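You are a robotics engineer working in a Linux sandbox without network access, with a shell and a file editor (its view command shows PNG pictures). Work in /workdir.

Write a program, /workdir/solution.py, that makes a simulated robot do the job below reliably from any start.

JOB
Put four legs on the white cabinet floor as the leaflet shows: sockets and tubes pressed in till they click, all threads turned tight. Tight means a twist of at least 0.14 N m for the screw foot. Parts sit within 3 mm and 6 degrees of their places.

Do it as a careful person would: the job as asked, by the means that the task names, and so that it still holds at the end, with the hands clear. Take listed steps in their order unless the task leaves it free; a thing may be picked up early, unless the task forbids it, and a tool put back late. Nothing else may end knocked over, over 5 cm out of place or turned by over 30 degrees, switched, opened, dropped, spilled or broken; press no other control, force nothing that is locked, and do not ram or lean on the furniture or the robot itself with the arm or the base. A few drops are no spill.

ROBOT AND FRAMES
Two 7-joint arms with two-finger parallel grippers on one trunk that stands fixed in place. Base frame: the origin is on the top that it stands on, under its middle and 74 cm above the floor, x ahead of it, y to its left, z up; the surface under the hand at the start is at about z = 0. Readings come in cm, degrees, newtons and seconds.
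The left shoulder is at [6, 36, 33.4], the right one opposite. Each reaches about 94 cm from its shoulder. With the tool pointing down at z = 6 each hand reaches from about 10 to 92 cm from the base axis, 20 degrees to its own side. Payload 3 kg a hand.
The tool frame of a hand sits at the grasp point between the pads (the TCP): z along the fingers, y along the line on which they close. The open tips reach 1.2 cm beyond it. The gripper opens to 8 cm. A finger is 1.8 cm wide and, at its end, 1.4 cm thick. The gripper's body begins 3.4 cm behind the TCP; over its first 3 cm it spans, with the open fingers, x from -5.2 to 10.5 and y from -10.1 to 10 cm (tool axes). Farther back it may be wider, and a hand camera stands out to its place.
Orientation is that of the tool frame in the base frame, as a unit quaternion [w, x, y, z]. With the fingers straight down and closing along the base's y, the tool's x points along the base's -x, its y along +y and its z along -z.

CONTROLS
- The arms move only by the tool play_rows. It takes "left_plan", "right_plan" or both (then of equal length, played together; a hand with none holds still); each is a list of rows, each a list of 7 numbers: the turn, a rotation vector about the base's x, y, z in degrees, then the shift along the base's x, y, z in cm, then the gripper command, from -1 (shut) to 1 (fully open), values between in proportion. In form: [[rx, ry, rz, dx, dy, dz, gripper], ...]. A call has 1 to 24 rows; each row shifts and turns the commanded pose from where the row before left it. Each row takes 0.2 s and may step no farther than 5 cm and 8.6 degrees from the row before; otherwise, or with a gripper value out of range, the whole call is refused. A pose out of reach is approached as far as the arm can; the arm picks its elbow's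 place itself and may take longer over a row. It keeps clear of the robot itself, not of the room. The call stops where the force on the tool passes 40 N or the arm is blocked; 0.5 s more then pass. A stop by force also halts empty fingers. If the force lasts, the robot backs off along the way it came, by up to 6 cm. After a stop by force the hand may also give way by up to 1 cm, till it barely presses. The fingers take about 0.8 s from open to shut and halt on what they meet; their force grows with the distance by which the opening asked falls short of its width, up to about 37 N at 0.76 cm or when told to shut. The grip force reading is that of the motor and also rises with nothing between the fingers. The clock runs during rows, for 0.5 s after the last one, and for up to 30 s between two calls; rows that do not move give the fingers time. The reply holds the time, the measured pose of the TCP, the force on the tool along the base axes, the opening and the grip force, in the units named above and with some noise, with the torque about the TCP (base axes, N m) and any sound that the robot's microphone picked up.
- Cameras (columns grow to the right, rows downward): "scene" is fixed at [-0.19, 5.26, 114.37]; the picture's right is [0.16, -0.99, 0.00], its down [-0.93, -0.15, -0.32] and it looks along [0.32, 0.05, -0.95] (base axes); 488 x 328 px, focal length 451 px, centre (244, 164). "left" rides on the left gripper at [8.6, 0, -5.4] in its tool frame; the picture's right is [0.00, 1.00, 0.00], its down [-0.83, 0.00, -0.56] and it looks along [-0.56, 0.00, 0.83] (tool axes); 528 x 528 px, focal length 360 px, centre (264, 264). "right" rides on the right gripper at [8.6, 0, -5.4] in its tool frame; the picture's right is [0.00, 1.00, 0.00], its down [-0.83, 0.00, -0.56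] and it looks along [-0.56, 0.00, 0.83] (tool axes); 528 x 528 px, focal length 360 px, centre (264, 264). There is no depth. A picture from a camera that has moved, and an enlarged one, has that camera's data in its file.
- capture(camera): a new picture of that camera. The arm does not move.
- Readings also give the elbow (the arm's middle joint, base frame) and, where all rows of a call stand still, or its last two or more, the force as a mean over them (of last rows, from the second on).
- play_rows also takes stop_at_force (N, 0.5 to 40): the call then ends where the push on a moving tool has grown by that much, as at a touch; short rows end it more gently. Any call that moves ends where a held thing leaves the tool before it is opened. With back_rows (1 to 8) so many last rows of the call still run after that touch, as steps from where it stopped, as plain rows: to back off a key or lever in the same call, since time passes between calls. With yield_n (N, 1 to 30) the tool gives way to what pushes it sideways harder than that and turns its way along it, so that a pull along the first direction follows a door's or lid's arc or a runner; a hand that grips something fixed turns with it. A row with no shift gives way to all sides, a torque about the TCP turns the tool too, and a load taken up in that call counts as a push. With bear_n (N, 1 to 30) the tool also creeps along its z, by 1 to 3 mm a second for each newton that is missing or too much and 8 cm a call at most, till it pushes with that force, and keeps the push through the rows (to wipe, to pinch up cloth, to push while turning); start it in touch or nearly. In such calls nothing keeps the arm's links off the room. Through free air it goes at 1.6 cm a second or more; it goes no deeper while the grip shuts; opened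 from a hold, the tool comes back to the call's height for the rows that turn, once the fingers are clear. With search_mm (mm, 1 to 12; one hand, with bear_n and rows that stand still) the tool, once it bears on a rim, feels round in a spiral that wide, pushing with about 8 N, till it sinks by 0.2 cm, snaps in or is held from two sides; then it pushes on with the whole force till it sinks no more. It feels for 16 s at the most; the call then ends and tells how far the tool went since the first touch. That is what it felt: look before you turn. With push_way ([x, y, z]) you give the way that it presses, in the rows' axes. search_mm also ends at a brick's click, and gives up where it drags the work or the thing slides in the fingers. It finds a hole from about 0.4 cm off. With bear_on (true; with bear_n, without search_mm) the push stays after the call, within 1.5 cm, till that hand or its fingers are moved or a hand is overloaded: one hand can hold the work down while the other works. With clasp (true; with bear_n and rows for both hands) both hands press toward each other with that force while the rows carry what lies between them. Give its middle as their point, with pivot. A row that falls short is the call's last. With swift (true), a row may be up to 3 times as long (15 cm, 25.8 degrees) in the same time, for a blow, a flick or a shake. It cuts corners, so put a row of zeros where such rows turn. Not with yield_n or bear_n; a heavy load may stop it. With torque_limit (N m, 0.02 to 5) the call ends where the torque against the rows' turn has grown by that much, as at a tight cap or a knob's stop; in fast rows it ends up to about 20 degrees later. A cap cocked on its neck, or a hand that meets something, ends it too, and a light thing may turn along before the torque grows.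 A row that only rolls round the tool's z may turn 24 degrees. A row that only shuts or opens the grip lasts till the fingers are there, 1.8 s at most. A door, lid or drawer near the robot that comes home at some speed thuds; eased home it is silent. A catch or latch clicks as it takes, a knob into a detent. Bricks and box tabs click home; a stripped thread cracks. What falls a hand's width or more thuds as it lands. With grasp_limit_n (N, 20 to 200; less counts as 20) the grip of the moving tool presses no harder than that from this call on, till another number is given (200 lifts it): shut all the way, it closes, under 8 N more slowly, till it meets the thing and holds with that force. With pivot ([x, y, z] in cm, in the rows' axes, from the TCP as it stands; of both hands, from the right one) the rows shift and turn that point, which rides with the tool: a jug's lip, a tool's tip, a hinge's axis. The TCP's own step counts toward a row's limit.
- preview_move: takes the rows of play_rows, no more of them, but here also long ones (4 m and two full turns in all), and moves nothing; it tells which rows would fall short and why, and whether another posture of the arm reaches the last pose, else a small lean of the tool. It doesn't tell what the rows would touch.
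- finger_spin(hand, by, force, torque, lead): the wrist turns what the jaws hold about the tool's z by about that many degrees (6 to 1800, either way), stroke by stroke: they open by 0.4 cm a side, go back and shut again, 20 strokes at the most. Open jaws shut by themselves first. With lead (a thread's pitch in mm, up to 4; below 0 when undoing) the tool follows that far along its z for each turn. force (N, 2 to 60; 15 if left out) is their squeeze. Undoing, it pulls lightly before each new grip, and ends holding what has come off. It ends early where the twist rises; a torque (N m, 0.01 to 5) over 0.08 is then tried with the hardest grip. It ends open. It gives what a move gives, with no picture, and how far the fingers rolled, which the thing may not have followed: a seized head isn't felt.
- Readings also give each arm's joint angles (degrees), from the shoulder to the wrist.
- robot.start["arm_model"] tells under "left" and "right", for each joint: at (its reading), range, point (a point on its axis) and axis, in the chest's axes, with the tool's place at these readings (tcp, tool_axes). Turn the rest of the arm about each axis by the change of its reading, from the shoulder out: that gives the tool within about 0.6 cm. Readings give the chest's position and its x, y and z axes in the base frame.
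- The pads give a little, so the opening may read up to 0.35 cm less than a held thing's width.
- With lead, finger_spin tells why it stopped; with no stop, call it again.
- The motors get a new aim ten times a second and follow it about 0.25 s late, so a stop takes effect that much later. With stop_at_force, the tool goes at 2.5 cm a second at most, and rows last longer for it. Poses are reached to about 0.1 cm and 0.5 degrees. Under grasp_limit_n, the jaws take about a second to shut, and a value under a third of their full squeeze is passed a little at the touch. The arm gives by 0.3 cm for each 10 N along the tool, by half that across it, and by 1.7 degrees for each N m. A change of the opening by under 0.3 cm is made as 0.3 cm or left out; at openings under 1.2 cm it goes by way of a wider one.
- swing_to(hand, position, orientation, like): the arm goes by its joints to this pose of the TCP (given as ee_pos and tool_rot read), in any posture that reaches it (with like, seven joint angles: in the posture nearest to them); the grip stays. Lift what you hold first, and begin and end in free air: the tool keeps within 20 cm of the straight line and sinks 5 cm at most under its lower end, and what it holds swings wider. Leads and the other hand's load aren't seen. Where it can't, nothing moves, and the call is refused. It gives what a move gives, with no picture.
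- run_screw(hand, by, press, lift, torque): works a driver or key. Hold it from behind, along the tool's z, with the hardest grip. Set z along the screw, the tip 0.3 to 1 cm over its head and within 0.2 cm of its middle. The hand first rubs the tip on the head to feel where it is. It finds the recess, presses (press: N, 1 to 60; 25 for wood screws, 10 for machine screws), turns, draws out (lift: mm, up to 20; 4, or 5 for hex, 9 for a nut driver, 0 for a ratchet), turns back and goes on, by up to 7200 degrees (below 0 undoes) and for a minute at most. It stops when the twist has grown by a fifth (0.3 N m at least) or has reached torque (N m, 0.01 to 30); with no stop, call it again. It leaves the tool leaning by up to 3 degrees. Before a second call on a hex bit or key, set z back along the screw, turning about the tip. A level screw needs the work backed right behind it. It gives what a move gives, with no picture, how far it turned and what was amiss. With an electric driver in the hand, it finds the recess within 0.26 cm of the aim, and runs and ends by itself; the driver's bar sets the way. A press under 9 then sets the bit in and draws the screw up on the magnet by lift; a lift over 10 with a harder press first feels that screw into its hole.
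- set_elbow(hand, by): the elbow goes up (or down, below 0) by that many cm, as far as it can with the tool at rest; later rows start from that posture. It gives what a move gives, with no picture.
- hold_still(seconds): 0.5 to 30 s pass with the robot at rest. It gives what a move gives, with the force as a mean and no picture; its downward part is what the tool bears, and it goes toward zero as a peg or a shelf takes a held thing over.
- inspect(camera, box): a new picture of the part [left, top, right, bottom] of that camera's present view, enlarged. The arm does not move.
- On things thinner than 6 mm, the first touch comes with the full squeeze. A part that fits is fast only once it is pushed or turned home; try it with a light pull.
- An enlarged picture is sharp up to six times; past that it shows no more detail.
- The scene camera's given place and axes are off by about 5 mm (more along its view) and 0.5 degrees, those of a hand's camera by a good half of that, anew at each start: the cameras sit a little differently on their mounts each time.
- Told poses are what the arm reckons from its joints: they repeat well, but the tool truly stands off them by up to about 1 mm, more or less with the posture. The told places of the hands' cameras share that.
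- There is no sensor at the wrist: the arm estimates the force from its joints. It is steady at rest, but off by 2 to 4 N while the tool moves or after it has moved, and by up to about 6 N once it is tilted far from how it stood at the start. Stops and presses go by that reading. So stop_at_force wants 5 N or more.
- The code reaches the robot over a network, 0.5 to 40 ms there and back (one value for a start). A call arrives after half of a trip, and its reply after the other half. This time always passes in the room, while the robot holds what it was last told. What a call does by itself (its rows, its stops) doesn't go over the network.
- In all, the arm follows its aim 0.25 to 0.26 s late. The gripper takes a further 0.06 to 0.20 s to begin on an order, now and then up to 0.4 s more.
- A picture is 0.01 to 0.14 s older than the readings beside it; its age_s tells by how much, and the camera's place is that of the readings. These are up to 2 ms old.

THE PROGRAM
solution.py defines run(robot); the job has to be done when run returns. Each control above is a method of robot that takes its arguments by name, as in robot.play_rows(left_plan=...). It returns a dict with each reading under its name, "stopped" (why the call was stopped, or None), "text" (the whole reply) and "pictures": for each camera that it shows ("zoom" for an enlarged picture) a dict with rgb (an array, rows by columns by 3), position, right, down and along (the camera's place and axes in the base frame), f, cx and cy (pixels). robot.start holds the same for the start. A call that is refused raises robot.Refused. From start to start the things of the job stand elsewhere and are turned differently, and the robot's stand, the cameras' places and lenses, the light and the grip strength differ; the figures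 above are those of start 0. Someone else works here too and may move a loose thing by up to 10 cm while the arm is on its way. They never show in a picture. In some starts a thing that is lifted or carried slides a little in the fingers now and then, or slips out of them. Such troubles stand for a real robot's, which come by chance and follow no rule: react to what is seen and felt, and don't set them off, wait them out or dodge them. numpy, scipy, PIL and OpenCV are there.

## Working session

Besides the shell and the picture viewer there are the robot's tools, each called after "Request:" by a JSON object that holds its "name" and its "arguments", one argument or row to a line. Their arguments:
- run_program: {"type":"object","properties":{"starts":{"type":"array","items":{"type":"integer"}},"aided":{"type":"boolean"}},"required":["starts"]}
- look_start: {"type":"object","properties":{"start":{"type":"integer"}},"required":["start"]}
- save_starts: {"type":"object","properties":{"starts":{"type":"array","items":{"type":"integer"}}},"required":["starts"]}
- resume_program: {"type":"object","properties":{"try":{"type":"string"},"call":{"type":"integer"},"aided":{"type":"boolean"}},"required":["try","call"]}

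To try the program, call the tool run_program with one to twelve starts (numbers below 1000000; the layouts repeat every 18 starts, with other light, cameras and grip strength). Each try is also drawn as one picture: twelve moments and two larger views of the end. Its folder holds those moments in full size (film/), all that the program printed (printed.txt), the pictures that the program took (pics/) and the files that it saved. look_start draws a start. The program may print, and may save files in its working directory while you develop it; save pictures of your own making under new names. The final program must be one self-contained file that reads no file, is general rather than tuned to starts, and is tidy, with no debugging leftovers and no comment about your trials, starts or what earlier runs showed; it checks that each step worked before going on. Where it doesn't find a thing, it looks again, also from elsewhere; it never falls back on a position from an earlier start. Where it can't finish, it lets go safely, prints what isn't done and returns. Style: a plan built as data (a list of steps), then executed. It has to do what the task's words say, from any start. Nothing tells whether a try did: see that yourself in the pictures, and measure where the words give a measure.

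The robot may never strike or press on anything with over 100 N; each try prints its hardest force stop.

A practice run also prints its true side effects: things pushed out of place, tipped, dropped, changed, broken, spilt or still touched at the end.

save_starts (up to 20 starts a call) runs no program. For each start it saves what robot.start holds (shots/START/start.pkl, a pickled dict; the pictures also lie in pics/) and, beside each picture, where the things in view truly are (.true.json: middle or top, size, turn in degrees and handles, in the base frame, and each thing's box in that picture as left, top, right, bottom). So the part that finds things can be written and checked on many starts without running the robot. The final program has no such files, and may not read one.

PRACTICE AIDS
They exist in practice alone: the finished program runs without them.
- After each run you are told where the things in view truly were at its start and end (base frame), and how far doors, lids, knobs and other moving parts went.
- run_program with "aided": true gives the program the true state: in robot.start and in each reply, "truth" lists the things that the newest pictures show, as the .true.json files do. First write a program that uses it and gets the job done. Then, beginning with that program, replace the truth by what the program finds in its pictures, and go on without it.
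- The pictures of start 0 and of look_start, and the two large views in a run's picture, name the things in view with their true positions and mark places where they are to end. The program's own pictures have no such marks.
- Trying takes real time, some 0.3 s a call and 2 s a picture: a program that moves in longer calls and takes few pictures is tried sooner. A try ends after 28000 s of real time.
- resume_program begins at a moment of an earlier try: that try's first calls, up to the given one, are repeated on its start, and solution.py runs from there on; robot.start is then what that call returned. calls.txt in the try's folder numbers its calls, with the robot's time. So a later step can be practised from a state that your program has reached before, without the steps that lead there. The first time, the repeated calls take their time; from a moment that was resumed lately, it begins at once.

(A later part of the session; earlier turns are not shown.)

```bash
cd /workdir; cat src/h_*.py src/j_*.py
```

```text
# --------------------------------------------------------------------------------------------
# Looking
# --------------------------------------------------------------------------------------------

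# Eyes and what they look at, from the middle of the floor, for the left half of the bench.
SURVEY = np.array([[(18, 10, 47), (20, 12, -3)], [(16, 28, 47), (20, 44, -3)],
                   [(22, 38, 47), (28, 48, -3)], [(0, 26, 42), (2, 34, -3)],
                   [(-10, 28, 47), (-14, 44, -3)], [(-10, 10, 47), (-14, 12, -3)]], float)
# Eyes near the floor with the hand rolled this way and that: they tell how a camera sits.
SIGHTINGS = [((-4, 0, 26), (60, 90, 120)), ((-4, 0, 26), (240, 270, 300)),
             ((-12, 8, 24), (0, 30, 150, 180, 210, 330))]
LOOKOUTS = np.array([(36, 10, 50), (40, -8, 52), (32, 26, 52), (54, 10, 52), (28, 0, 56)], float)
ROUND_ABOUT = np.concatenate([np.zeros((1, 3)), np.eye(3), -np.eye(3)])
CLOSE_RANGE = 24.0
SIDES = (turn(UP, np.arange(0.0, 360, 30))[:, None] @ turn(Y, [-52.0, -70.0]) @ X).reshape(-1, 3)
# Doubts of a load's pose, along and about its axis, the jaws' line and the line across both.
HELD_DOUBT = np.array([0.1, 0.1, 0.1, 0.04, 0.02, 0.012])
SLID_DOUBT = np.array([0.4, 0.1, 0.4, 0.15, 0.08, 0.012])
STANDING_DOUBT = np.array([0.15, 0.15, 0.6, 0.04, 0.04, 0.04])
BORNE_OUT = 0.3             # the least quality of a fit that is trusted


def take_view(space, arm):
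    arm.call('hold_still', seconds=0.5)
    view = View(arm.robot.capture(camera=arm.name)['pictures'][arm.name], arm, space.other(arm))
    if arm.white is not None:
        view.rate_pixels(space.floor, space.bench, space.leaflet)
    return view


def view_from(space, arm, eye, target, **options):
    """A list with a view from about some place; it is empty if the arm cannot reach there."""
    eyes, costs = eye + 4 * ROUND_ABOUT, 1.5 * ROUND_ABOUT.any(1)
    return [take_view(space, arm)] if space.aim_camera(arm, eyes, target, costs, **options) else []


def sweep(space, arm, spread=0.0):
    """Views of the arm's half of the bench, each from up to some cm off its usual place."""
    views = []
    for eye, target in place_points(space.floor, SURVEY * [1, arm.chain.side, 1]):
        views += view_from(space, arm, eye + space.random.uniform(-spread, spread, 3), target)
    return views


def seek_floor(space, arm):
    for eye in LOOKOUTS:
        for view in view_from(space, arm, eye, eye * [1, 1, 0]):
            floor = find_floor(view)
            if floor is not None:
                return floor
    raise Setback('the cabinet floor was not found')


def take_bearings(space):
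    """Find the floor, the leaflet, the bench and the parts, and how the cameras sit."""
    left = space.arms[0]
    centres, radii = left.bulk(left.joints)
    space.screen = screen_at(max(left.chain.shoulder[1] + 20, (centres[:, 1] + radii).max() + 2))
    space.furniture = [box((12, 100), (-90, 90), (0, 28))]      # whatever may stand there
    for arm in space.arms:
        arm.move(shifted(arm.tool, max(0, 42 - arm.tool[2, 3]) * UP))
    space.floor = seek_floor(space, left)
    space.furniture = [box(xs, (-90, 90), (-9, top)).moved(space.floor)
                       for xs, top in (((-22, 70), 9), ((BOARD.high[0], 70), 25))]
    views, middle = [], space.floor[:3, 3]
    for arm in space.arms:
        views += sweep(space, arm)
        for eye, rolls in SIGHTINGS:
            eye = middle + np.multiply(eye, [1, arm.chain.side, 1])
            views += view_from(space, arm, eye, middle, rolls=np.array(rolls, float))
    space.floor, errors = calibrate(views, space.floor)
    if len(errors) < 60 or np.median(np.abs(errors)) > 1:
        raise Setback('the holes of the cabinet floor were not seen well enough')
    for arm in space.arms:
        arm.white = white_of([view for view in views if view.arm is arm], space.floor)
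    rate(views, space)
    space.leaflet = find_leaflet(views, space.floor)
    rate(views, space)
    space.bench = find_bench(views, space.floor)
    rate(views, space)
    space.screen = screen_at(space.bench.high[1] + 5.5)
    fixtures = [FLOOR, BOARD, *HOLDERS, *BRACKETS]
    space.furniture = [solid.moved(space.floor) for solid in fixtures] + space.leaflet
    if not note_parts(space, views):
        survey(space)


def rate(views, space):
    for view in views:
        view.rate_pixels(space.floor, space.bench, space.leaflet)


def note_parts(space, views):
    """Replace what is known of the loose parts by what some views of the bench show.

    The answer tells whether the whole kit is accounted for.
    """
    fitted = [part for part in space.parts if part.fitted]
    xs, ys, _ = np.transpose([space.bench.low, space.bench.high])
    space.parts = fitted + find_parts(views, xs, ys, space.furniture, fitted, space.loose())
    return all(sum(part.kind is kind for part in space.parts) >= len(LEGS) for kind in KINDS)


def survey(space):
    """Look over the whole bench anew, and again from elsewhere while a part is missing."""
    for spread in (3, 7, 9):
        arms = sorted(space.arms, key=lambda arm: -np.abs(arm.joints - PARKED).max())
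        if note_parts(space, [view for arm in arms for view in sweep(space, arm, spread)]):
            break


def look_closely(space, arm, part):
    """Two views of a part from different sides."""
    lines = part.middle + SIDES[:, None] * np.linspace(4, CLOSE_RANGE, 11)[:, None]
    costs = 3 * (3 - clearance(space.obstacles(but=part), lines, reach=3).min(1))
    views = []
    for _ in range(2):
        if not space.aim_camera(arm, lines[:, -1], part.middle, costs):
            raise Setback(f'the {part.kind.name} lies where it cannot be looked at')
        views.append(take_view(space, arm))
        costs = costs + np.maximum(0, 45 - angle_between(SIDES, views[-1].eye - part.middle)) / 4
    return views


def is_gone(space, part, view):
    """Whether a view shows bare ground where a part is thought to lie."""
    core = place_points(part.pose, part.kind.points / 2)
    filling = sample(view.filling, view.project(core)) * ~view.blocked(core, space.things(but=part))
    return filling.mean() < -0.5


def recognise(space, part, views):
    """Correct what is known of a part and its neighbours by close views.

    The answer tells whether the part lies much as was thought.
    """
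    near = [one for one in space.loose() if length(one.middle - part.middle) < 17]
    for one in near:
        if is_gone(space, one, views[-1]):
            raise Setback(f'a {one.kind.name} no longer lies where it was seen')
    others = [one for one in space.parts if one is not part]
    found = find_parts(views, *part.middle[:2, None] + [-3, 3], space.furniture, others, [part])
    seen = next((one for one in found if length(one.middle - part.middle) < 4), None)
    if not seen or BORNE_OUT > fit(seen, views[-1:], space.things(but=part), reaches=(0.4, 0.2),
                                   by_colour=0.5)[1]:
        raise Setback(f'the {part.kind.name} was not recognised from close by')
    same = (seen.kind is part.kind and length(seen.middle - part.middle) < 0.7
            and alike(part.kind, seen.pose[:3, :3], part.pose[:3, :3], within=12))
    if not same:
        part.kind, part.pose = seen.kind, seen.pose
    for one in near:
        where, quality = fit(one, views, space.things(but=one), reaches=(0.5, 0.3, 0.2))
        if one is part or quality > BORNE_OUT + 0.15:
            one.pose, one.quality = where, quality
            one.pose = grounded(one)
    return same


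def slid_poses(kind, where, axes):
    """Poses that a load may have slid or rolled to between the pads."""
    spins = [0.0] if kind.round else [0.0, 25, -25, 50, -50]
    slides, pivots = (0, -0.9, 0.9), (0.0, -14, 14)
    for along, across, pivot, spin in itertools.product(slides, slides, pivots, spins):
        yield pose(where[:3, 3] + axes @ [along, 0, across],
                   turn(axes[:, 1], pivot) @ where[:3, :3] @ turn(UP, spin))


def look_at_load(space, arm):
    """Correct the hold by a picture, for a part may have slid or turned between the pads.

    The answer tells by how much the part's ends stand off where they were thought to be.
    """
    view, part, occluders = take_view(space, arm), arm.load, space.things()
    arm.check_load()
    axes = arm.tool[:3, :3] @ frame_from(arm.gripped[:3, 2] * [1, 0, 1] + 1e-3 * X, Y)

    def best_fits(starts, doubt, reaches):
        fits = [fit(Part(part.kind, start), [view], occluders, doubt, axes, reaches, by_colour=0)
                for start in starts]
        return sorted(fits, key=lambda found: -found[1])

    starts = shifted(arm.tool @ arm.gripped, 0.18 * ROUND_ABOUT @ axes.T)
    where, quality = best_fits(starts, HELD_DOUBT, (0.25, 0.2))[0]
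    slid = False
    if quality < 0.9:
        rough = best_fits(slid_poses(part.kind, where, axes), SLID_DOUBT, (0.7,))
        rival = best_fits([start for start, _ in rough[:8]], SLID_DOUBT, (0.4, 0.2))[0]
        if slid := rival[1] > quality + 0.15:
            where, quality = rival
    if quality < BORNE_OUT:
        raise Setback(f'the {part.kind.name} was not recognised in the fingers')
    # The jaws centre what they hold, and short of a slide the grasp tells as much as the picture.
    shift, rotation = difference(arm.gripped, np.linalg.inv(arm.tool) @ where)
    share = 1 if slid else 0.6
    turned = Rotation.from_rotvec(share * rotation, degrees=True).as_matrix() @ arm.gripped[:3, :3]
    hold = pose(arm.gripped[:3, 3] + share * shift * [1, 0, 1], turned)
    moved = length(place_points(hold - arm.hold, part.kind.points)).max()
    part.pose, arm.hold, arm.gripped = arm.tool @ hold, hold, hold if slid else arm.gripped
    return moved


# --------------------------------------------------------------------------------------------
# The plan
# --------------------------------------------------------------------------------------------

SIGHT_DOUBT = 0.15


def check_legs(space):
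    """Look at each leg from two sides and measure how its parts sit."""
    for name, leg in LEGS.items():
        parts = [part for part in space.parts
                 if part.fitted and stands_in(homes(space, part.kind, leg), part)]
        arm = space.arms[int(leg[1] < 0)]
        views = look_closely(space, arm, parts[1])
        for part in parts:
            where, quality = fit(part, views, space.things(but=part), STANDING_DOUBT, by_colour=0)
            aside, above, turned = offsets_from(homes(space, part.kind, leg), where)
            if quality < BORNE_OUT or max(aside, abs(above)) > 0.3 + SIGHT_DOUBT or turned > 6:
                raise Setback(f'the {part.kind.name} of the {name} leg was not seen to sit right')


def free_hands(space):
    """Lay down whatever a hand holds; where there is no better place, right below it."""
    for arm in space.arms:
        try:
            if arm.load:
                lay_aside(space, arm)
        except Setback:
            if arm.load:
                arm.move(shifted(arm.tool, -arm.tool[2, 3] * UP), stop_at_force=6)
                draw_back(arm, arm.opening + LET_GO)


def withdraw(space):
    free_hands(space)
    for arm in sorted(space.arms, key=lambda arm: -np.abs(arm.joints - PARKED).max()):
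        space.park(arm)


@dataclass
class Step:
    name: str
    action: object
    arguments: tuple = ()


PLAN = [
    Step('find the cabinet floor and the parts', take_bearings),
    *(Step(f'press in the {name} socket', fit_part, (SOCKET, leg, press_home))
      for name, leg in LEGS.items()),
    *(Step(f'press in the {name} tube', fit_part, (TUBE, leg, press_home))
      for name, leg in LEGS.items()),
    *(Step(f'screw in the {name} foot', fit_part, (FOOT, leg, screw_tight))
      for name, leg in LEGS.items()),
    Step('check the legs', check_legs),
]
ATTEMPTS = 7


def carry_out(space, step):
    """Try a step till it has worked; after a setback, begin with empty hands and a fresh look."""
    space.sounds.clear()
    for attempt in range(ATTEMPTS):
        try:
            if attempt and space.parts:
                free_hands(space)
                survey(space)
            step.action(space, *step.arguments)
            return True
        except (Setback, ValueError) as setback:    # the latter: a picture with nothing to go by
            print(f'Setback in "{step.name}": {setback}.')
    return False


def run(robot):
    space, to_do = Workspace(robot), list(PLAN)
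    while to_do and carry_out(space, to_do[0]):
        to_do.pop(0)
    not_done = [step.name for step in to_do]
    try:
        withdraw(space)
    except Setback as setback:
        not_done.append(f'draw the arms back ({setback})')
    if not_done:
        print(f'Not done: {"; ".join(not_done)}.')
    else:
        print('All four legs are fitted and tight.')
```

```bash
cd /workdir; cat src/i_*.py
```

```text
# --------------------------------------------------------------------------------------------
# Taking a part and putting it down
# --------------------------------------------------------------------------------------------

AWKWARD = 9.0       # a grasp that costs more is weighed against laying the part down anew
DOUBTFUL = 13.0     # one that costs still more, against a skewed grasp and against a shove
DETOUR = 5.0        # what it costs if the part has to be taken up once more
SKEWS = (-40, -20, 20, 40)


def choose_grasp(space, parts, kind, places):
    """The best way to bring one of some parts to its place, or else into the open, or None."""
    def straight(arm, part):
        return part.kind is kind and plan_grasp(space, arm, part, places)

    def aside(arm, part, skews=(0,)):
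        return plan_grasp(space, arm, part, *resting_places(space, arm, part), skews, False)

    def askew(arm, part):
        return part.kind is TUBE and aside(arm, part, SKEWS)

    best = None
    for plan, good_enough in ((straight, AWKWARD), (aside, DOUBTFUL), (askew, DOUBTFUL),
                              (functools.partial(plan_shove, space), np.inf)):
        grasps = [best, *itertools.starmap(plan, itertools.product(space.arms, parts))]
        best = min(filter(None, grasps), default=None,
                   key=lambda grasp: grasp.cost + DETOUR * (not grasp.fitting))
        if best and best.cost < good_enough:
            break
    return best


def next_grasp(space, kind, places):
    """A grasp on what lies on the place, else on a part of the kind, else on what hems one in."""
    def within(gap, where, shape):
        points = place_points(where, shape.points)
        return [part for part in space.loose() if clearance(part.solids(), points).min() < gap]

    spare = len(LEG_PLACES) - sum(part.fitted and part.kind is kind for part in space.parts)
    wanted = sorted(space.loose([kind]), key=lambda part: -part.quality)[:spare]
    if not wanted:
        raise Setback(f'no {kind.name} was found')
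    first = within(1.0, places[0], kind) or wanted
    for parts in (first, within(3.5, first[0].pose, first[0].kind)):
        grasp = choose_grasp(space, parts, kind, places)
        if grasp:
            return grasp
    raise Setback(f'no {kind.name} lies so that it can be grasped')


def reach_for(space, kind, places):
    """Choose a part, make sure of how it lies, and bring an open hand before it."""
    grasp = next_grasp(space, kind, places)
    part, views = grasp.part, look_closely(space, grasp.arm, grasp.part)
    recognise(space, part, views)
    for _ in range(3):
        grasp = choose_grasp(space, [part], kind, places)
        if not grasp:
            break
        space.travel(grasp.arm, grasp.posture)
        grasp.arm.open_to(8)
        views = views[-2:] + [take_view(space, grasp.arm)]
        if recognise(space, part, views):
            return grasp
    raise Setback(f'no grasp was found for the {part.kind.name} as it lies')


def shove(space, grasp):
    """Push a part into the open with shut fingers, and see where it has gone."""
    arm, start = grasp.arm, grasp.part.pose @ grasp.tool
    space.misses.append(start)
    arm.open_to(0)
    if not arm.move(start, stop_at_force=10):
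        arm.move(shifted(start, grasp.stroke), pace=0.3, stop_at_force=10)
    arm.move(backed_off(arm.tool, STAND_OFF))
    arm.open_to(8)
    survey(space)


def draw_back(arm, opening):
    """Open the fingers and draw them back along themselves."""
    arm.open_to(opening)
    arm.load = None
    arm.move(backed_off(arm.tool, STAND_OFF))


def pick_up(space, grasp):
    arm, part = grasp.arm, grasp.part
    goal = part.pose @ grasp.tool
    arm.move(backed_off(goal, STAND_OFF - 1))
    arm.open_to(grasp.opening)
    if not arm.move(goal, stop_at_force=10):
        arm.settle_at(goal, within=0.08)
    if arm.is_at(goal, 0.5):
        arm.open_to(0)
    if abs(arm.opening - grasp.width) > 0.45:
        space.misses.append(goal)
        draw_back(arm, grasp.opening)
        raise Setback(f'the fingers did not close on the {part.kind.name} as planned')
    arm.load, arm.hold, arm.gripped = part, grasp.hold, grasp.hold
    arm.move(shifted(arm.tool, LIFT * UP), stop_at_force=20)
    if arm.opening < EMPTY_OPENING:
        space.misses.append(goal)
    arm.check_load()


def carry(space, arm, targets, costs=0.0):
    """Bring the load above the best of some poses, and give that pose."""
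    for _ in range(4):
        found = plan_release(space, arm, arm.load, arm.hold, arm.opening, targets, costs)
        if not found:
            break
        space.travel(arm, found[2])
        if look_at_load(space, arm) < 0.7:
            return found[1]
    raise Setback(f'the {arm.load.kind.name} cannot be put down as it is held')


def holding_at(arm, target, height):
    """The tool's pose that has the load some cm above a pose."""
    return shifted(target, height * UP) @ np.linalg.inv(arm.hold)


def lay_aside(space, arm):
    """Lay the load down where there is room all round it."""
    target = carry(space, arm, *resting_places(space, arm, arm.load))
    arm.move(holding_at(arm, target, 1.5))
    arm.move(holding_at(arm, target, -0.3), pace=0.2, stop_at_force=5)
    arm.check_load()
    draw_back(arm, arm.opening + LET_GO)


# --------------------------------------------------------------------------------------------
# Fitting a part
# --------------------------------------------------------------------------------------------

def offsets_from(places, where):
    """How far a pose is aside of a place and above it, and turned against the nearest one."""
    shift = where[:3, 3] - places[0, :3, 3]
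    turned = length(difference(places, where)[1]).min()
    return length(shift[:2]), shift[2], tilt_of(where) if len(places) > 2 else turned


def stands_in(places, part):
    """Whether a part has gone into its place, be it fast or not."""
    _, above, turned = offsets_from(places, part.pose)
    aside = length((part.tip - places[0, :3, 3])[:2])
    return aside < 0.6 and -0.6 < above < 0.7 * part.kind.entry and turned < 14


def clicks(space):
    """How many more joints have clicked home than popped open during the present step."""
    heard = ' '.join(space.sounds)
    return heard.count('snap') + heard.count('click') - heard.count('pop')


def push_in(arm, places, target):
    """Lower the load, feel for the hole if it meets a rim, and push it straight in."""
    part, kind = arm.load, arm.load.kind
    arm.move(holding_at(arm, target, kind.loose - 0.3), pace=0.25, stop_at_force=6)
    arm.check_load()
    if offsets_from(places, part.pose)[1] > 0.55 * kind.entry:
        arm.play(np.zeros((3, 6)), bear_n=10, search_mm=4, push_way=[0, 0, -1])
        arm.check_load()
    # A tilted part would bind, so it is set upright over the spot that its tip has found.
    found = shifted(target, (part.tip - target[:3, 3]) * [1, 1, 0])
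    arm.move(holding_at(arm, found, offsets_from(places, part.pose)[1]))
    if stands_in(places, part):
        arm.move(holding_at(arm, found, kind.loose - 1.7), pace=0.12, stop_at_force=kind.push)
    arm.check_load()


def put_in(space, arm, places):
    """Put the load into its place, and push it home if it will go.

    What has gone in part of the way is let go: if it binds, a pull would lift the floor.
    """
    part, kind = arm.load, arm.load.kind
    for _ in range(3):
        target = carry(space, arm, places)
        for _ in range(3):
            arm.move(holding_at(arm, target, kind.entry + 0.7))
            if look_at_load(space, arm) < 0.2:
                break
        arm.settle_at(holding_at(arm, target, kind.entry + 0.5))
        push_in(arm, places, target)
        part.fitted = kind.snaps and clicks(space) > 0
        if not part.fitted:
            look_at_load(space, arm)
        if part.fitted or stands_in(places, part):
            draw_back(arm, arm.opening + LET_GO)
            part.pose = shifted(target, 0 if part.fitted else kind.loose * UP)
            return part
        arm.move(shifted(arm.tool, (kind.entry + 2) * UP))
        arm.check_load()
    raise Setback(f'the {kind.name} did not go into its place')


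def stand_over(space, part, places):
    """Bring a hand, fingers down, above a part that stands in its place, and look at it."""
    top = places[0, :3, 3] + (part.kind.loose + part.kind.points[:, 2].max()) * UP
    tools = pose(top + (STAND_OFF - 1) * UP, tool_rotation(SPINS[::3]))
    for arm in sorted(space.arms, key=lambda arm: -arm.chain.side * top[1]):
        found = space.best_posture(arm, tools, onward=[shifted(tools, -STAND_OFF * UP)])
        if found:
            break
    else:
        raise Setback(f'no hand can be brought over the {part.kind.name}')
    space.travel(arm, found[2][0])
    arm.open_to(8)
    check_in_place(space, part, places, [take_view(space, arm)])
    return arm


def upright(tool):
    """The nearest rotation to the tool's that has the fingers straight down."""
    return frame_from(-UP, tool[:3, 0])[:, [1, 2, 0]]


def check_in_place(space, part, places, views):
    part.pose, part.quality = fit(part, views, space.things(but=part), STANDING_DOUBT, by_colour=0)
    if part.quality < BORNE_OUT or not stands_in(places, part):
        raise Setback(f'the {part.kind.name} was not seen standing in its place')


def press_home(space, part, places):
    """Press on a part's rim with the fingertips, harder each time, till the leg has clicked."""
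    arm = stand_over(space, part, places)
    radius, rim = part.kind.mouths[0]
    above = pose(places[0, :3, 3] + (rim + 3.5) * UP, upright(arm.tool))
    arm.open_to(2 * radius - 0.7)
    for pace in (0.12, 0.25, 0.4):
        arm.settle_at(above, within=0.08)
        arm.move(shifted(above, -3 * UP), pace=0.3, stop_at_force=6)
        arm.move(shifted(arm.tool, -2.4 * UP), pace=pace, stop_at_force=40)
        arm.move(above)
        if home := clicks(space) >= int(part.kind.snaps):
            break
    arm.move(shifted(above, 4 * UP))
    if not home:
        raise Setback(f'the press on the {part.kind.name} brought no click')


def turn_down(arm):
    """Turn what stands between the jaws for a turn and a half; tell whether it has come tight."""
    reply = arm.call('finger_spin', hand=arm.name, by=540, lead=10 * THREAD_PITCH,
                     torque=TIGHTENING_TORQUE)
    return 'rose to the torque' in reply['text']


def screw_tight(space, part, places):
    """Turn a foot down by its head till the twist rises, and see that it is right down.

    The elbow wanders as the wrist works, so the arm takes its stand anew between rounds.
    """
    width, _, head, _ = part.kind.grips[0]
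    for _ in range(5):
        arm = stand_over(space, part, places)
        above = np.clip(offsets_from(places, part.pose)[1], 0, part.kind.loose)
        goal = pose(places[0, :3, 3] + (head + PAD_MIDDLE + above) * UP, upright(arm.tool))
        arm.open_to(width + 2)
        if not arm.move(goal, stop_at_force=10):
            arm.settle_at(goal)
        tight = arm.is_at(goal) and turn_down(arm)
        part.pose = shifted(part.pose, np.clip((arm.tool - goal)[2, 3], -above, 0) * UP)
        draw_back(arm, width + 2.5)
        if tight:
            break
    check_in_place(space, part, places, [take_view(space, arm)])
    if not tight or offsets_from(places, part.pose)[1] > 0.45:
        raise Setback('the foot has not been turned right down and tight')
    if clicks(space) < 0:
        press_home(space, part, places)


def fit_part(space, kind, leg, fasten):
    """Bring a part of some kind to a leg, unless one stands there already, and make it fast."""
    places = homes(space, kind, leg)
    part = next((part for part in space.loose([kind]) if stands_in(places, part)), None)
    for _ in range(0 if part else 6):
        grasp = reach_for(space, kind, places)
        if grasp.stroke is not None:
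            shove(space, grasp)
            continue
        pick_up(space, grasp)
        if grasp.fitting:
            part = put_in(space, grasp.arm, places)
            break
        lay_aside(space, grasp.arm)
    if not part:
        raise Setback(f'no {kind.name} came to lie so that it can be fitted')
    if not part.fitted:
        fasten(space, part, places)
        turned = length(difference(places, part.pose)[1])
        part.pose, part.fitted = places[np.argmin(turned)], True
```

```bash
cd /workdir; cat src/e_*.py src/f_*.py | head -c 29500
```

```text
# --------------------------------------------------------------------------------------------
# Pictures
# --------------------------------------------------------------------------------------------

class View:
    """A picture from a hand's camera, with what of the robot stood before it."""

    def __init__(self, picture, arm, other):
        axes = np.array([picture[name] for name in ('right', 'down', 'along')], float).T
        self.arm, self.tool = arm, arm.tool
        self.told = pose(picture['position'], Rotation.from_matrix(axes).as_matrix())
        self.focal, self.centre = picture['f'], np.array([picture['cx'], picture['cy']]) - 0.5
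        self.rgb = np.asarray(picture['rgb'], np.float32)
        self.fingers = [solid.moved(arm.tool) for solid in finger_solids(arm.opening)]
        own = [values[Chain.LIMB] for values in arm.bulk(arm.joints)]
        self.links = [np.concatenate(pair) for pair in zip(own, other.bulk(other.joints))]
        self.bases = arm.base + other.base + CAMERA_POST
        self.colours = self.rating = self.filling = self.telling = None

    @property
    def pose(self):
        return self.told @ self.arm.camera_error

    @property
    def eye(self):
        return self.pose[:3, 3]

    def project(self, points):
        camera = self.pose
        local = (points - camera[:3, 3]) @ camera[:3, :3]
        return self.centre + self.focal * local[..., :2] / np.maximum(local[..., 2:], 0.5)

    def rays(self, pixels):
        aside, ahead = (pixels - self.centre) / self.focal, np.ones_like(pixels[..., :1])
        return np.concatenate([aside, ahead], -1) @ self.pose[:3, :3].T

    def spots(self, height, step):
        """Where the rays through every so many pixels meet a level plane."""
        rows, columns = (np.arange((step - 1) / 2, size, step) for size in self.rgb.shape[:2])
        rays = self.rays(np.stack(np.meshgrid(columns, rows), -1))
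        return self.eye + rays * (height - self.eye[2]) / np.minimum(rays[..., 2:], -1e-3)

    def shows(self, point, border=0):
        """Whether a point lies in the picture, with nothing of the robot before it."""
        pixel = self.project(point)
        return (np.all((pixel > border) & (pixel < self.rgb.shape[1::-1] - np.array(border)))
                and not self.blocked(point[None])[0])

    def blocked(self, points, solids=()):
        """Whether the robot or one of some solids stands before each point."""
        centres, radii = self.links
        along = unit(points - self.eye) @ (centres - self.eye).T
        in_line = np.sum((centres - self.eye) ** 2, 1) - along ** 2 < radii ** 2
        nearer = (along > 0) & (along < length(points - self.eye)[:, None])
        return ((in_line & nearer).any(1)
                | hidden(points, self.eye, [*self.fingers, *self.bases, *solids]))

    def rate_pixels(self, floor, bench=TABLE, leaflet=()):
        """Rate each pixel: 1 on a part, -1 on what parts lie on, 0 where there is no telling.

        The parts are grey or black. Bench, board and holders are warm or green, though less
        so where sunlight bleaches them. On the white floor, a part is what is dark.
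        """
        self.colours = cv2.GaussianBlur(self.rgb / self.arm.white, (0, 0), 0.7)
        smooth = cv2.GaussianBlur(self.colours, (0, 0), 0.8)
        light = smooth.mean(2)
        red, green, blue = np.log(smooth + 0.045).transpose(2, 0, 1)
        warmth = red - blue + np.maximum(green - (red + blue) / 2, 0)
        rating = ((np.interp(light, [0.2, 0.55, 0.85, 1.1], [0.2, 0.11, 0, -0.04]) - warmth)
                  / np.interp(light, [0.2, 0.85], [0.1, 0.05]))
        level = (self.spots(FLOOR_HEIGHT, 1) - floor[:3, 3]) @ floor[:3, :2]
        on_floor = (np.abs(level) < FLOOR.half[:2]).all(2)
        rating[on_floor] = (0.68 - light[on_floor]) / 0.18
        spots = self.spots(0, 4)
        points = spots.reshape(-1, 3)
        unclear = (bench.distance(points) > 0.01) | self.blocked(points, leaflet)
        unclear = cv2.dilate(unclear.reshape(spots.shape[:2]).astype(np.float32), np.ones((3, 3)))
        self.telling = 1 - cv2.resize(unclear, rating.shape[::-1])
        self.rating = np.clip(rating, -1, 1).astype(np.float32) * self.telling
        # Light from the ground tints a part's hollows, so dark gaps in a part count as filled.
        gap = np.ones((int(1.5 * self.focal / self.eye[2]) * 2 + 1,) * 2)
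        closed = cv2.morphologyEx(cv2.medianBlur(self.rating, 3), cv2.MORPH_CLOSE, gap)
        dark = (light < 0.33) & (red - green < 0.12)
        self.filling = np.where(dark, closed * self.telling, self.rating)


def hidden(points, eye, solids):
    """Whether one of some solids stands between each point and an eye."""
    result = np.zeros(len(points), bool)
    if len(points):
        middle = points.mean(0)
        way, offsets = eye - middle, np.array([solid.pose[:3, 3] for solid in solids]) - middle
        aside = offsets - np.clip(offsets @ way / (way @ way), 0, 1)[:, None] * way
        gaps = length(aside) - length([solid.half for solid in solids])
        for index in np.flatnonzero(gaps < length(points - middle).max()):
            result |= solids[index].blocks(points, eye)
    return result


def sample(image, pixels, outside=0.0):
    """The values of an image between its pixels."""
    flat = pixels.reshape(-1, 2).astype(np.float32)
    grid = np.resize(flat, (len(flat) // 1024 + 1, 1024, 2))
    values = cv2.remap(image, grid, None, cv2.INTER_LINEAR, borderValue=(outside,) * 4)
    channels = image.shape[2:]
    return values.reshape(-1, *channels)[:len(flat)].reshape(pixels.shape[:-1] + channels)


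def level_grid(xs, ys, height, spacing):
    return np.stack(np.meshgrid(np.arange(*xs, spacing), np.arange(*ys, spacing), [height],
                                indexing='ij'), -1)[:, :, 0]


# --------------------------------------------------------------------------------------------
# Finding the floor, and how the cameras sit on the hands
# --------------------------------------------------------------------------------------------

def find_floor(view):
    """The floor's pose from the pattern of dark holes in a white face, or None."""
    grid = level_grid(*view.eye[:2, None] + [-40, 40], FLOOR_HEIGHT, 0.2)
    flat = sample(view.rgb[..., 2].copy(), view.project(grid))
    around = cv2.morphologyEx(flat, cv2.MORPH_CLOSE, np.ones((9, 9)))
    dark = (flat < 0.6 * around) & (around > 0.5 * np.percentile(flat, 90))
    _, _, stats, middles = cv2.connectedComponentsWithStats(dark.astype(np.uint8))
    round_enough = (stats[:, 2:4].max(1) <= 7) & (stats[:, 4] >= 7)
    spots = grid[0, 0] + 0.2 * np.pad(middles[round_enough, ::-1], ((0, 0), (0, 1)))
    best, most = None, 5
    for first, second in zip(*np.nonzero(np.abs(cdist(spots, spots) - 23) < 0.7)):
        across = spots[second] - spots[first]
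        rotation = frame_from(np.cross(across, UP), across)
        for hole in HOLES[HOLES[:, 1] < 0] if rotation[0, 0] > 0 else ():
            floor = pose(spots[first] - rotation @ hole, rotation)
            count = np.sum(cdist(place_points(floor, HOLES), spots).min(1) < 0.6)
            if count > most:
                best, most = floor, count
    return best


def find_holes(view, floor, reach):
    """Those holes that a view shows plainly near where they are expected, and their pixels."""
    patch = level_grid(*[(-0.7 - reach, 0.71 + reach)] * 2, 0, 0.05)
    holes, pixels = [], []
    for hole in HOLES:
        grid = place_points(floor, hole + patch)
        flat = sample(view.rgb[..., 2].copy(), view.project(grid))
        white = np.percentile(flat, 65) + 1
        darkness = np.clip((0.8 - flat / white) / 0.3, 0, 1)
        _, labels, stats, _ = cv2.connectedComponentsWithStats((darkness > 0).astype(np.uint8))
        for label, (left, top, width, height, area) in enumerate(stats):
            inside = 0 < left < len(flat) - width and 0 < top < len(flat) - height
            size = area * 0.05 ** 2 / (np.pi * HOLE_RADIUS ** 2)
            if label and inside and 0.7 < size < 1.9 and abs(width - height) < 4 and white > 60:
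                weights = darkness * (labels == label)
                holes.append(hole)
                pixels.append(view.project(np.tensordot(weights, grid, 2) / weights.sum()))
                break
    return np.reshape(holes, (-1, 3)), np.reshape(pixels, (-1, 2))


def calibrate(views, floor):
    """Fit the floor's pose and the cameras' errors to the holes; give the pose and the misfit."""
    arms = list(dict.fromkeys(view.arm for view in views))
    doubt = np.tile([0.3] * 3 + [np.radians(0.35)] * 3, len(arms))

    def misfit(values):
        for arm, six in zip(arms, values[3:].reshape(-1, 6)):
            arm.camera_error = nudge(six)
        fitted = floor @ nudge(np.array([*values[:2], 0, 0, 0, values[2]]))
        return fitted, np.concatenate([(view.project(place_points(fitted, holes)) - pixels).ravel()
                                       for view, (holes, pixels) in zip(views, seen)])

    def weighed(values):
        return np.append(misfit(values)[1] / 0.6, values[3:] / doubt)

    for reach in (0.9, 0.4):
        seen = [find_holes(view, floor, reach) for view in views]
        floor, errors = misfit(least_squares(weighed, np.zeros(3 + len(doubt)), loss='soft_l1').x)
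    return floor, errors


def white_of(views, floor):
    """The colour that the floor's face has in some views."""
    points = place_points(floor, level_grid((-12, 12.1), (-15, 15.1), 0, 3).reshape(-1, 3))
    colours = np.concatenate([sample(view.rgb, view.project(points))[~view.blocked(points)]
                              for view in views])
    return np.median(colours[colours.min(1) > 0], axis=0)


# --------------------------------------------------------------------------------------------
# Finding the leaflet and the edges of the bench
# --------------------------------------------------------------------------------------------

def find_leaflet(views, floor):
    """The leaflet's solids, from where the border of its near side stands out brightest."""
    sheet = LEAFLET.solids[0]
    foot = np.array([(0, y, -1) for y in np.linspace(-0.9, 0.9, 10)])
    ends = np.array([(0, y, z) for y in (-1, 1) for z in np.linspace(-0.9, 0, 6)])
    border = place_points(sheet.pose, np.concatenate([foot, ends]) * sheet.half)
    outward = np.concatenate([np.tile(-X, (len(foot), 1)), ends * Y])
    blues = [np.where(view.telling > 0.5, np.log(view.colours[..., 2] + 0.05), np.nan)
             for view in views]
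    best = floor @ pose((BOARD.high[0] + 16, 0, -FLOOR_HEIGHT))
    for step, counts in ((1.5, (5, 16, 8)), (0.4, (4, 4, 4))):
        x, y, yaw = combine(*[np.arange(-count, count + 1) * step for count in counts])
        tried = best @ pose(np.stack([x, y, 0 * x], 1), turn(UP, 2 * yaw))
        lines = place_points(tried[:, None], np.array([border - step * outward,
                                                       border + step * outward]))
        score = 0
        for view, blue in zip(views, blues):
            inside, outside = np.moveaxis(sample(blue, view.project(lines), np.nan), 1, 0)
            score = score + np.nansum(np.clip(inside - outside, -0.5, 1), axis=1)
        best = tried[np.argmax(score)]
    return [solid.moved(best) for solid in LEAFLET.solids]


def find_bench(views, floor):
    """The bench top: it ends where, beyond the board, its warm colour gives way to the room's.

    Shade blurs that change, so each edge is put at the sharpest rise in blue close by.
    """
    grid = level_grid((-80, 80), (-80, 80), -FLOOR_HEIGHT, 0.5)
    places, totals, spans = grid[:, 0, 0], 0, []
    for view in views:
        blue = np.log(view.colours[..., 2] + 0.05).astype(np.float32) * view.telling
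        totals = totals + sample(np.dstack([view.rating, blue, view.telling]),
                                 view.project(place_points(floor, grid)))
    for axis in (0, 1):
        along = np.abs(places) < BOARD.half[1 - axis] + 8
        rating, blue, count = np.compress(along, totals, 1 - axis).sum(1 - axis).T
        broad, sharp = (np.convolve(values / (count + 10), np.repeat([1, 0, -1], [n, 1, n]), 'same')
                        for values, n in ((rating, 5), (rating / 2 + blue, 2)))
        for way, board_end in ((-1, BOARD.low[axis]), (1, BOARD.high[axis])):
            rough = places[np.argmax(way * broad * (way * (places - board_end) > 3))]
            spans.append(places[np.argmax(way * sharp * (np.abs(places - rough) < 5))])
    return box(spans[:2], spans[2:], (-50, -FLOOR_HEIGHT)).moved(floor)


# --------------------------------------------------------------------------------------------
# Finding the parts
# --------------------------------------------------------------------------------------------

VOXEL = 0.5
LOOSE_DOUBT = np.array([1.0, 1.0, 1.0, 0.25, 0.25, 0.25])   # cm and radians


def visible_edges(kind, eye):
    """Points on the edges that an eye can see, each with its edge's direction and its outside."""
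    found = []
    for points, normals in kind.edges:
        facing = np.sum((eye - points) * normals, axis=2)
        for level, way in ((-1, 1), (0, -1))[:len(points)]:
            end_on = way * (eye[2] - points[level, 0, 2]) > 0
            seen = end_on | (facing[level] > 0) & (len(points) > 1)
            ring, out = points[level, seen], normals[level, seen]
            found.append((ring, np.cross(UP, out), out + way * UP))
        grazed = facing[0] * np.roll(facing[0], -1) < 0
        for first in np.flatnonzero(grazed) if len(points) > 2 else ():
            pair = [first, (first + 1) % facing.shape[1]]
            shares = np.abs(facing[0, pair[::-1]]) / np.abs(facing[0, pair]).sum()
            line, out = shares @ points[1:-1, pair], shares @ normals[1:-1, pair]
            found.append((line, np.tile(UP, (len(line), 1)), out))
    points, along, outside = (np.concatenate(column) for column in zip(*found))
    seen = ~hidden(points, eye, kind.solids + kind.ribs)
    if kind.bore and eye[2] > (top := kind.mouths[0][1]):
        at_top = points + (eye - points) * (top - points[:, 2:]) / (eye[2] - points[:, 2:])
        seen |= length([points[:, :2], at_top[:, :2]]).max(0) < kind.bore + 0.01
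    return points[seen], along[seen], outside[seen]


class Outline:
    """The edges of a part as one view should show them."""

    def __init__(self, part, view, occluders):
        self.view = view
        eye = (view.eye - part.middle) @ part.pose[:3, :3]
        points, along, outside = visible_edges(part.kind, eye)
        across = unit(np.cross(along, points - eye))
        across *= np.sign(np.sum(across * outside, 1, keepdims=True))
        placed = place_points(part.pose, points)
        pixels = view.project(placed)
        seen = (np.all((pixels > 3) & (pixels < np.array(view.rgb.shape[1::-1]) - 4), axis=1)
                & ~view.blocked(placed, occluders))
        self.points, self.across = points[seen], across[seen]
        self.lengths = EDGE_SPACING * length(np.cross(along, unit(points - eye)))[seen]
        beyond = eye + 2 * (self.points + 0.15 * self.across - eye)
        self.outer = ~hidden(beyond, eye, part.kind.solids)
        self.scale = view.focal / length(eye)       # pixels to a cm

    def match(self, where, reach):
        """Seek each edge across its direction.

        The answer holds the normal of the plane through the eye and the edge that was found,
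        how plain that edge is, how far off it lies, and whether it parts a part from ground.
        """
        view, points = self.view, place_points(where, self.points)
        across = self.across @ where[:3, :3].T
        pixels = view.project(points)
        ways = unit(view.project(points + 0.05 * across) - pixels)
        pixel = max(1.0, self.scale / 25)
        count = int(np.ceil(2 * max(reach * self.scale / pixel, 1.5))) + 1
        offsets = pixel / 2 * np.arange(-count - 3, count + 4)
        lines = pixels[:, None] + offsets[:, None] * ways[:, None]
        colours, rating = sample(view.colours, lines), sample(view.rating, lines)
        contrast = (length(colours[:, 4:-2] - colours[:, 2:-4])
                    / np.sqrt(colours[:, 3:-3].mean(2) + 0.03))
        parting = np.clip((rating[:, :-6] - rating[:, 6:]) / 2, 0, 1) * self.outer[:, None]
        strength = (np.minimum(contrast, 0.3) + 0.3 * contrast) * (0.3 + parting) + 0.08 * parting
        offsets = offsets[3:-3]
        peaks = (strength[:, 1:-1] >= strength[:, :-2]) & (strength[:, 1:-1] > strength[:, 2:])
        liked = peaks * strength[:, 1:-1] * np.exp(-(offsets[1:-1] / offsets[-1]) ** 2)
        best, rows = np.argmax(liked, axis=1) + 1, np.arange(len(points))
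        before, top, after = (strength[rows, best + step] for step in (-1, 0, 1))
        lean = np.clip((after - before) / (2 * top - before - after + 1e-6), -1, 1)
        found = offsets[best] + pixel / 4 * lean
        edge = pixels + found[:, None] * ways
        planes = unit(np.cross(view.rays(edge), view.rays(edge + ways[:, ::-1] * [1, -1])))
        plain = np.clip(top / 0.1 - 0.15, 0, 1) * peaks[rows, best - 1]
        return planes, plain * np.where(self.outer, 1, 0.5), found / self.scale, parting[rows, best]


def fit(part, views, occluders, doubt=LOOSE_DOUBT, axes=np.eye(3), reaches=(0.8, 0.4, 0.2),
        by_colour=1.0):
    """The pose that lays a part's edges on those in the views, and how well it does (0 to 1).

    The doubt tells how far the present pose may be off, along and about the given axes. A round
    part keeps its turn about its own axis. The colour of the ground counts by the given share.
    """
    fitted, change = Part(part.kind, part.pose), np.zeros(6)
    occluders = [solid for solid in occluders if solid.distance(part.middle) < 14]
    for reach in reaches:
        outlines = [Outline(fitted, view, occluders) for view in views]
        outlines = [outline for outline in outlines if len(outline.points) > 10]
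        if not outlines:
            return part.pose, 0.0
        for _ in range(3):
            spin = np.append(np.zeros(3), 1000 * part.kind.round * fitted.pose[:3, 2] @ axes)
            rows, gaps = [np.diag(1 / doubt), [spin]], [change / doubt, [0]]
            for outline in outlines:
                planes, plain, off, _ = outline.match(fitted.pose, reach)
                points = place_points(fitted.pose, outline.points)
                noise = np.hypot(1 / outline.scale, 0.04)
                weights = np.sqrt(plain / 4 / (1 + (off / max(noise, reach / 3)) ** 2)) / noise
                levers = np.cross(points - fitted.middle, planes)
                rows.append(weights[:, None] * np.concatenate([planes @ axes, levers @ axes], 1))
                gaps.append(weights * np.sum(planes * (points - outline.view.eye), 1))
            step = -np.linalg.lstsq(np.concatenate(rows), np.concatenate(gaps))[0]
            change += step
            turned = Rotation.from_rotvec(axes @ step[3:]).as_matrix() @ fitted.pose[:3, :3]
            fitted.pose = pose(fitted.middle + axes @ step[:3], turned)
    return fitted.pose, agreement(fitted.pose, outlines, by_colour)


def agreement(where, outlines, by_colour):
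    """The share of a part's outer edge that the views bear out, with a bonus for inner edges."""
    support = total = 0
    for outline in outlines:
        _, plain, off, parting = outline.match(where, 0.2)
        pixels = outline.view.project(place_points(where, outline.points - 0.3 * outline.across))
        telling, inside = (sample(image, pixels) * by_colour
                           for image in (outline.view.telling, outline.view.filling))
        found = plain * np.exp(-(off / np.hypot(1.3 / outline.scale, 0.08)) ** 2)
        unclear = outline.outer * (by_colour - telling)
        weights = outline.scale * outline.lengths * (1 - 0.7 * unclear)
        outer = found * (1 - 0.6 * telling * (1 - parting)) + np.minimum(inside, 0) / 2
        support += weights @ np.where(outline.outer, outer, found - 0.06)
        total += weights @ outline.outer
    return support / (total + 30)


def unrest(part, furniture):
    """How far a part is from lying on something: afloat, or sunk into the bench or the board."""
    bulk = np.concatenate([solid.rims(1.0) for solid in part.kind.solids[:2]])
    afloat = clearance([TABLE, *furniture], place_points(part.pose, part.kind.points)).min()
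    sunk = -clearance([TABLE, *furniture[:2]], place_points(part.pose, bulk)).min()
    return max(afloat, sunk)


def grounded(part):
    """A part's pose, put right down on the bench or the board if it all but lies there.

    On the board the holders may bear it up a little, as they do with an upright part.
    """
    lowest = place_points(part.pose, part.kind.points)[:, 2].min()
    for level, doubt in ((0, 0.7), (BOARD_HEIGHT, 0.25 if tilt_of(part.pose) > 10 else 0)):
        if abs(lowest - level) < doubt:
            return shifted(part.pose, (level - lowest) * UP)
    return part.pose


def resting_rotations(kind, tilt):
    """The ways in which a part may be turned while it lies at some tilt, flat or propped up."""
    yaws = turn(UP, np.arange(0.0, 360, 15))
    if tilt % 180 == 0:
        return yaws[:1 if kind.round else 12] @ turn(X, tilt)
    spins = [0.0] if kind.round or tilt > 45 else [0.0, 60.0, 120.0]
    return (yaws[:, None] @ turn(X, tilt) @ turn(UP, spins)).reshape(-1, 3, 3)


def footprint(kind, rotation):
    """Voxels that a part fills, as many beside it that it leaves free, and its middle's height."""
    solids = [solid.moved(pose(rotation=rotation)) for solid in kind.solids]
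    lowest = (kind.points @ rotation[2]).min()
    steps = np.array(list(itertools.product(range(-11, 12), range(-11, 12), range(1, 17))))
    gaps = clearance(solids, steps * VOXEL + lowest * UP, reach=2).reshape(23, 23, 16)
    nearest, level = gaps.min(2).ravel(), gaps.argmin(2).ravel()
    columns = steps.reshape(-1, 16, 3)[np.arange(len(level)), level]
    filled = steps[np.abs(gaps.ravel() + 0.1) < 0.22]
    free = columns[np.abs(nearest - 0.75) < 0.25]
    return [rows[np.linspace(0, len(rows) - 1, 48).astype(int)] for rows in (filled, free)], -lowest


@functools.cache
def footprints(kind):
    """For each way of resting: its tilt, rotation, voxels, and the height of the part's middle."""
    rows = [(tilt, rotation, *footprint(kind, rotation))
            for tilt in kind.rests for rotation in resting_rotations(kind, tilt)]
    return [np.array(column) for column in zip(*rows)]


def carve(views, grid):
    """How surely each voxel is filled (-1 to 1): what two views look past is empty.

    Where many views tell, the most doubtful one is left out, for glare may mislead it.
    """
    lowest = np.ones((3,) + grid.shape[:-1], np.float32)
    count = np.zeros(grid.shape[:-1], np.float32)
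    for view in views:
        pixels = view.project(grid)
        telling = sample(view.telling, pixels)
        rating = sample(view.filling, pixels) + 1 - telling
        lowest = np.minimum(lowest, [rating, *np.maximum(rating, lowest[:2])])
        count += telling
    surely = np.select([count > 4.5, count > 2.5], [lowest[1:].mean(0), lowest[:2].mean(0)],
                       lowest[0])
    return np.minimum(surely, np.clip(count - 0.9, -0.3, 1))


def guesses(views, xs, ys):
    """Rough poses of parts that would fill what the views leave uncarved, the likeliest first."""
    rim = np.array([-11, 11]) * VOXEL
    plan = level_grid(xs + rim, ys + rim, 0, VOXEL).astype(np.float32)
    grid = plan[:, :, None] + (np.arange(24)[:, None] * VOXEL * UP).astype(np.float32)
    filled = carve(views, grid)
    solid_enough = cv2.blur(filled, (3, 3))[..., 2:14].max(2) > 0.3
    seeds = np.argwhere(solid_enough[11:-11, 11:-11]) + 11
    levels = np.round(np.array([0, BOARD_HEIGHT, FLOOR_HEIGHT]) / VOXEL).astype(int)
    seeds = np.array([(*seed, level) for seed in seeds for level in levels], int).reshape(-1, 3)
    strides = np.array(filled.strides) // filled.itemsize
    places, starts, found = grid[tuple(seeds.T)], (seeds @ strides)[:, None, None], []
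    for kind in KINDS if len(seeds) else ():
        tilts, rotations, voxels, heights = footprints(kind)
        scores = np.array([filled.ravel()[starts + shape @ strides].mean(2) @ [0.6, -0.4]
                           for shape in voxels])
        while (best := scores.max()) > 0.35:
            near = length((places - places[np.argmax(scores.max(0))])[:, :2]) < 3
            for tilt in np.repeat(kind.rests, 2):
                running = scores * np.outer(tilts == tilt, near)
                shape, seed = np.unravel_index(np.argmax(running), scores.shape)
                if tilts[shape] == tilt and near[seed] and scores[shape, seed] > best - 0.35:
                    where = pose(places[seed] + heights[shape] * UP, rotations[shape])
                    found.append(Part(kind, where, quality=scores[shape, seed]))
                scores[np.ix_((tilts == tilt) & alike(kind, rotations, rotations[shape]), near)] = 0
            scores[:, near] = 0
    return unbeaten(found, by=0.35, within=3.5)


def unbeaten(parts, by, within):
    """Those of some rival guesses that have no far better one close by."""
    return [part for part in parts if not any(
        other.quality > part.quality + by and length(other.middle - part.middle) < within
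        for other in parts)]


def alike(kind, rotations, other, within=33):
    """Whether a part looks much the same when turned in these ways as in another."""
    long_side = angle_between(rotations[..., 0], other[:, 0])
    return ((angle_between(rotations[..., 2], other[:, 2]) < within)
            & (kind.round | (np.minimum(long_side, 180 - long_side) < within)))


def overlap(part, other):
    """Whether two parts claim the same room, other than by standing one in the other."""
    apart = np.abs(part.middle - other.middle)
    if apart.max() > 10 or other.fitted and apart[:2].max() < 0.7 and apart[2] > 3:
        return False
    return any(clearance(two.solids(), place_points(one.pose, one.kind.points * 0.6)).min() < 0
               for one, two in ((part, other), (other, part)))


def find_parts(views, xs, ys, furniture, known=(), expected=()):
    """The parts that the views show within a rectangle, apart from some that are known."""
    occluders = furniture + [solid for part in known for solid in part.solids()]

    def refine(part, **options):
        showing = sorted((view for view in views if view.shows(part.middle)),
                         key=lambda view: length(view.eye - part.middle))
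        part.pose, quality = fit(part, showing[:4], occluders, **options)
        part.quality = quality - 0.3 * max(0, unrest(part, occluders) - 0.3)

    rough = guesses(views, xs, ys) + [Part(part.kind, part.pose) for part in expected]
    rough = [part for part in rough if all(length(part.middle - one.middle) >= 2 for one in known)]
    for part in rough:
        refine(part, reaches=(0.8,))
    rough = unbeaten(rough, by=0.3, within=3)
    for part in rough:
        refine(part, reaches=(0.5, 0.25))
    found = []
    for part in sorted(rough, key=lambda part: -part.quality):
        if part.quality > 0.25 and not any(overlap(part, other) for other in [*found, *known]):
            found.append(part)
    return found
```

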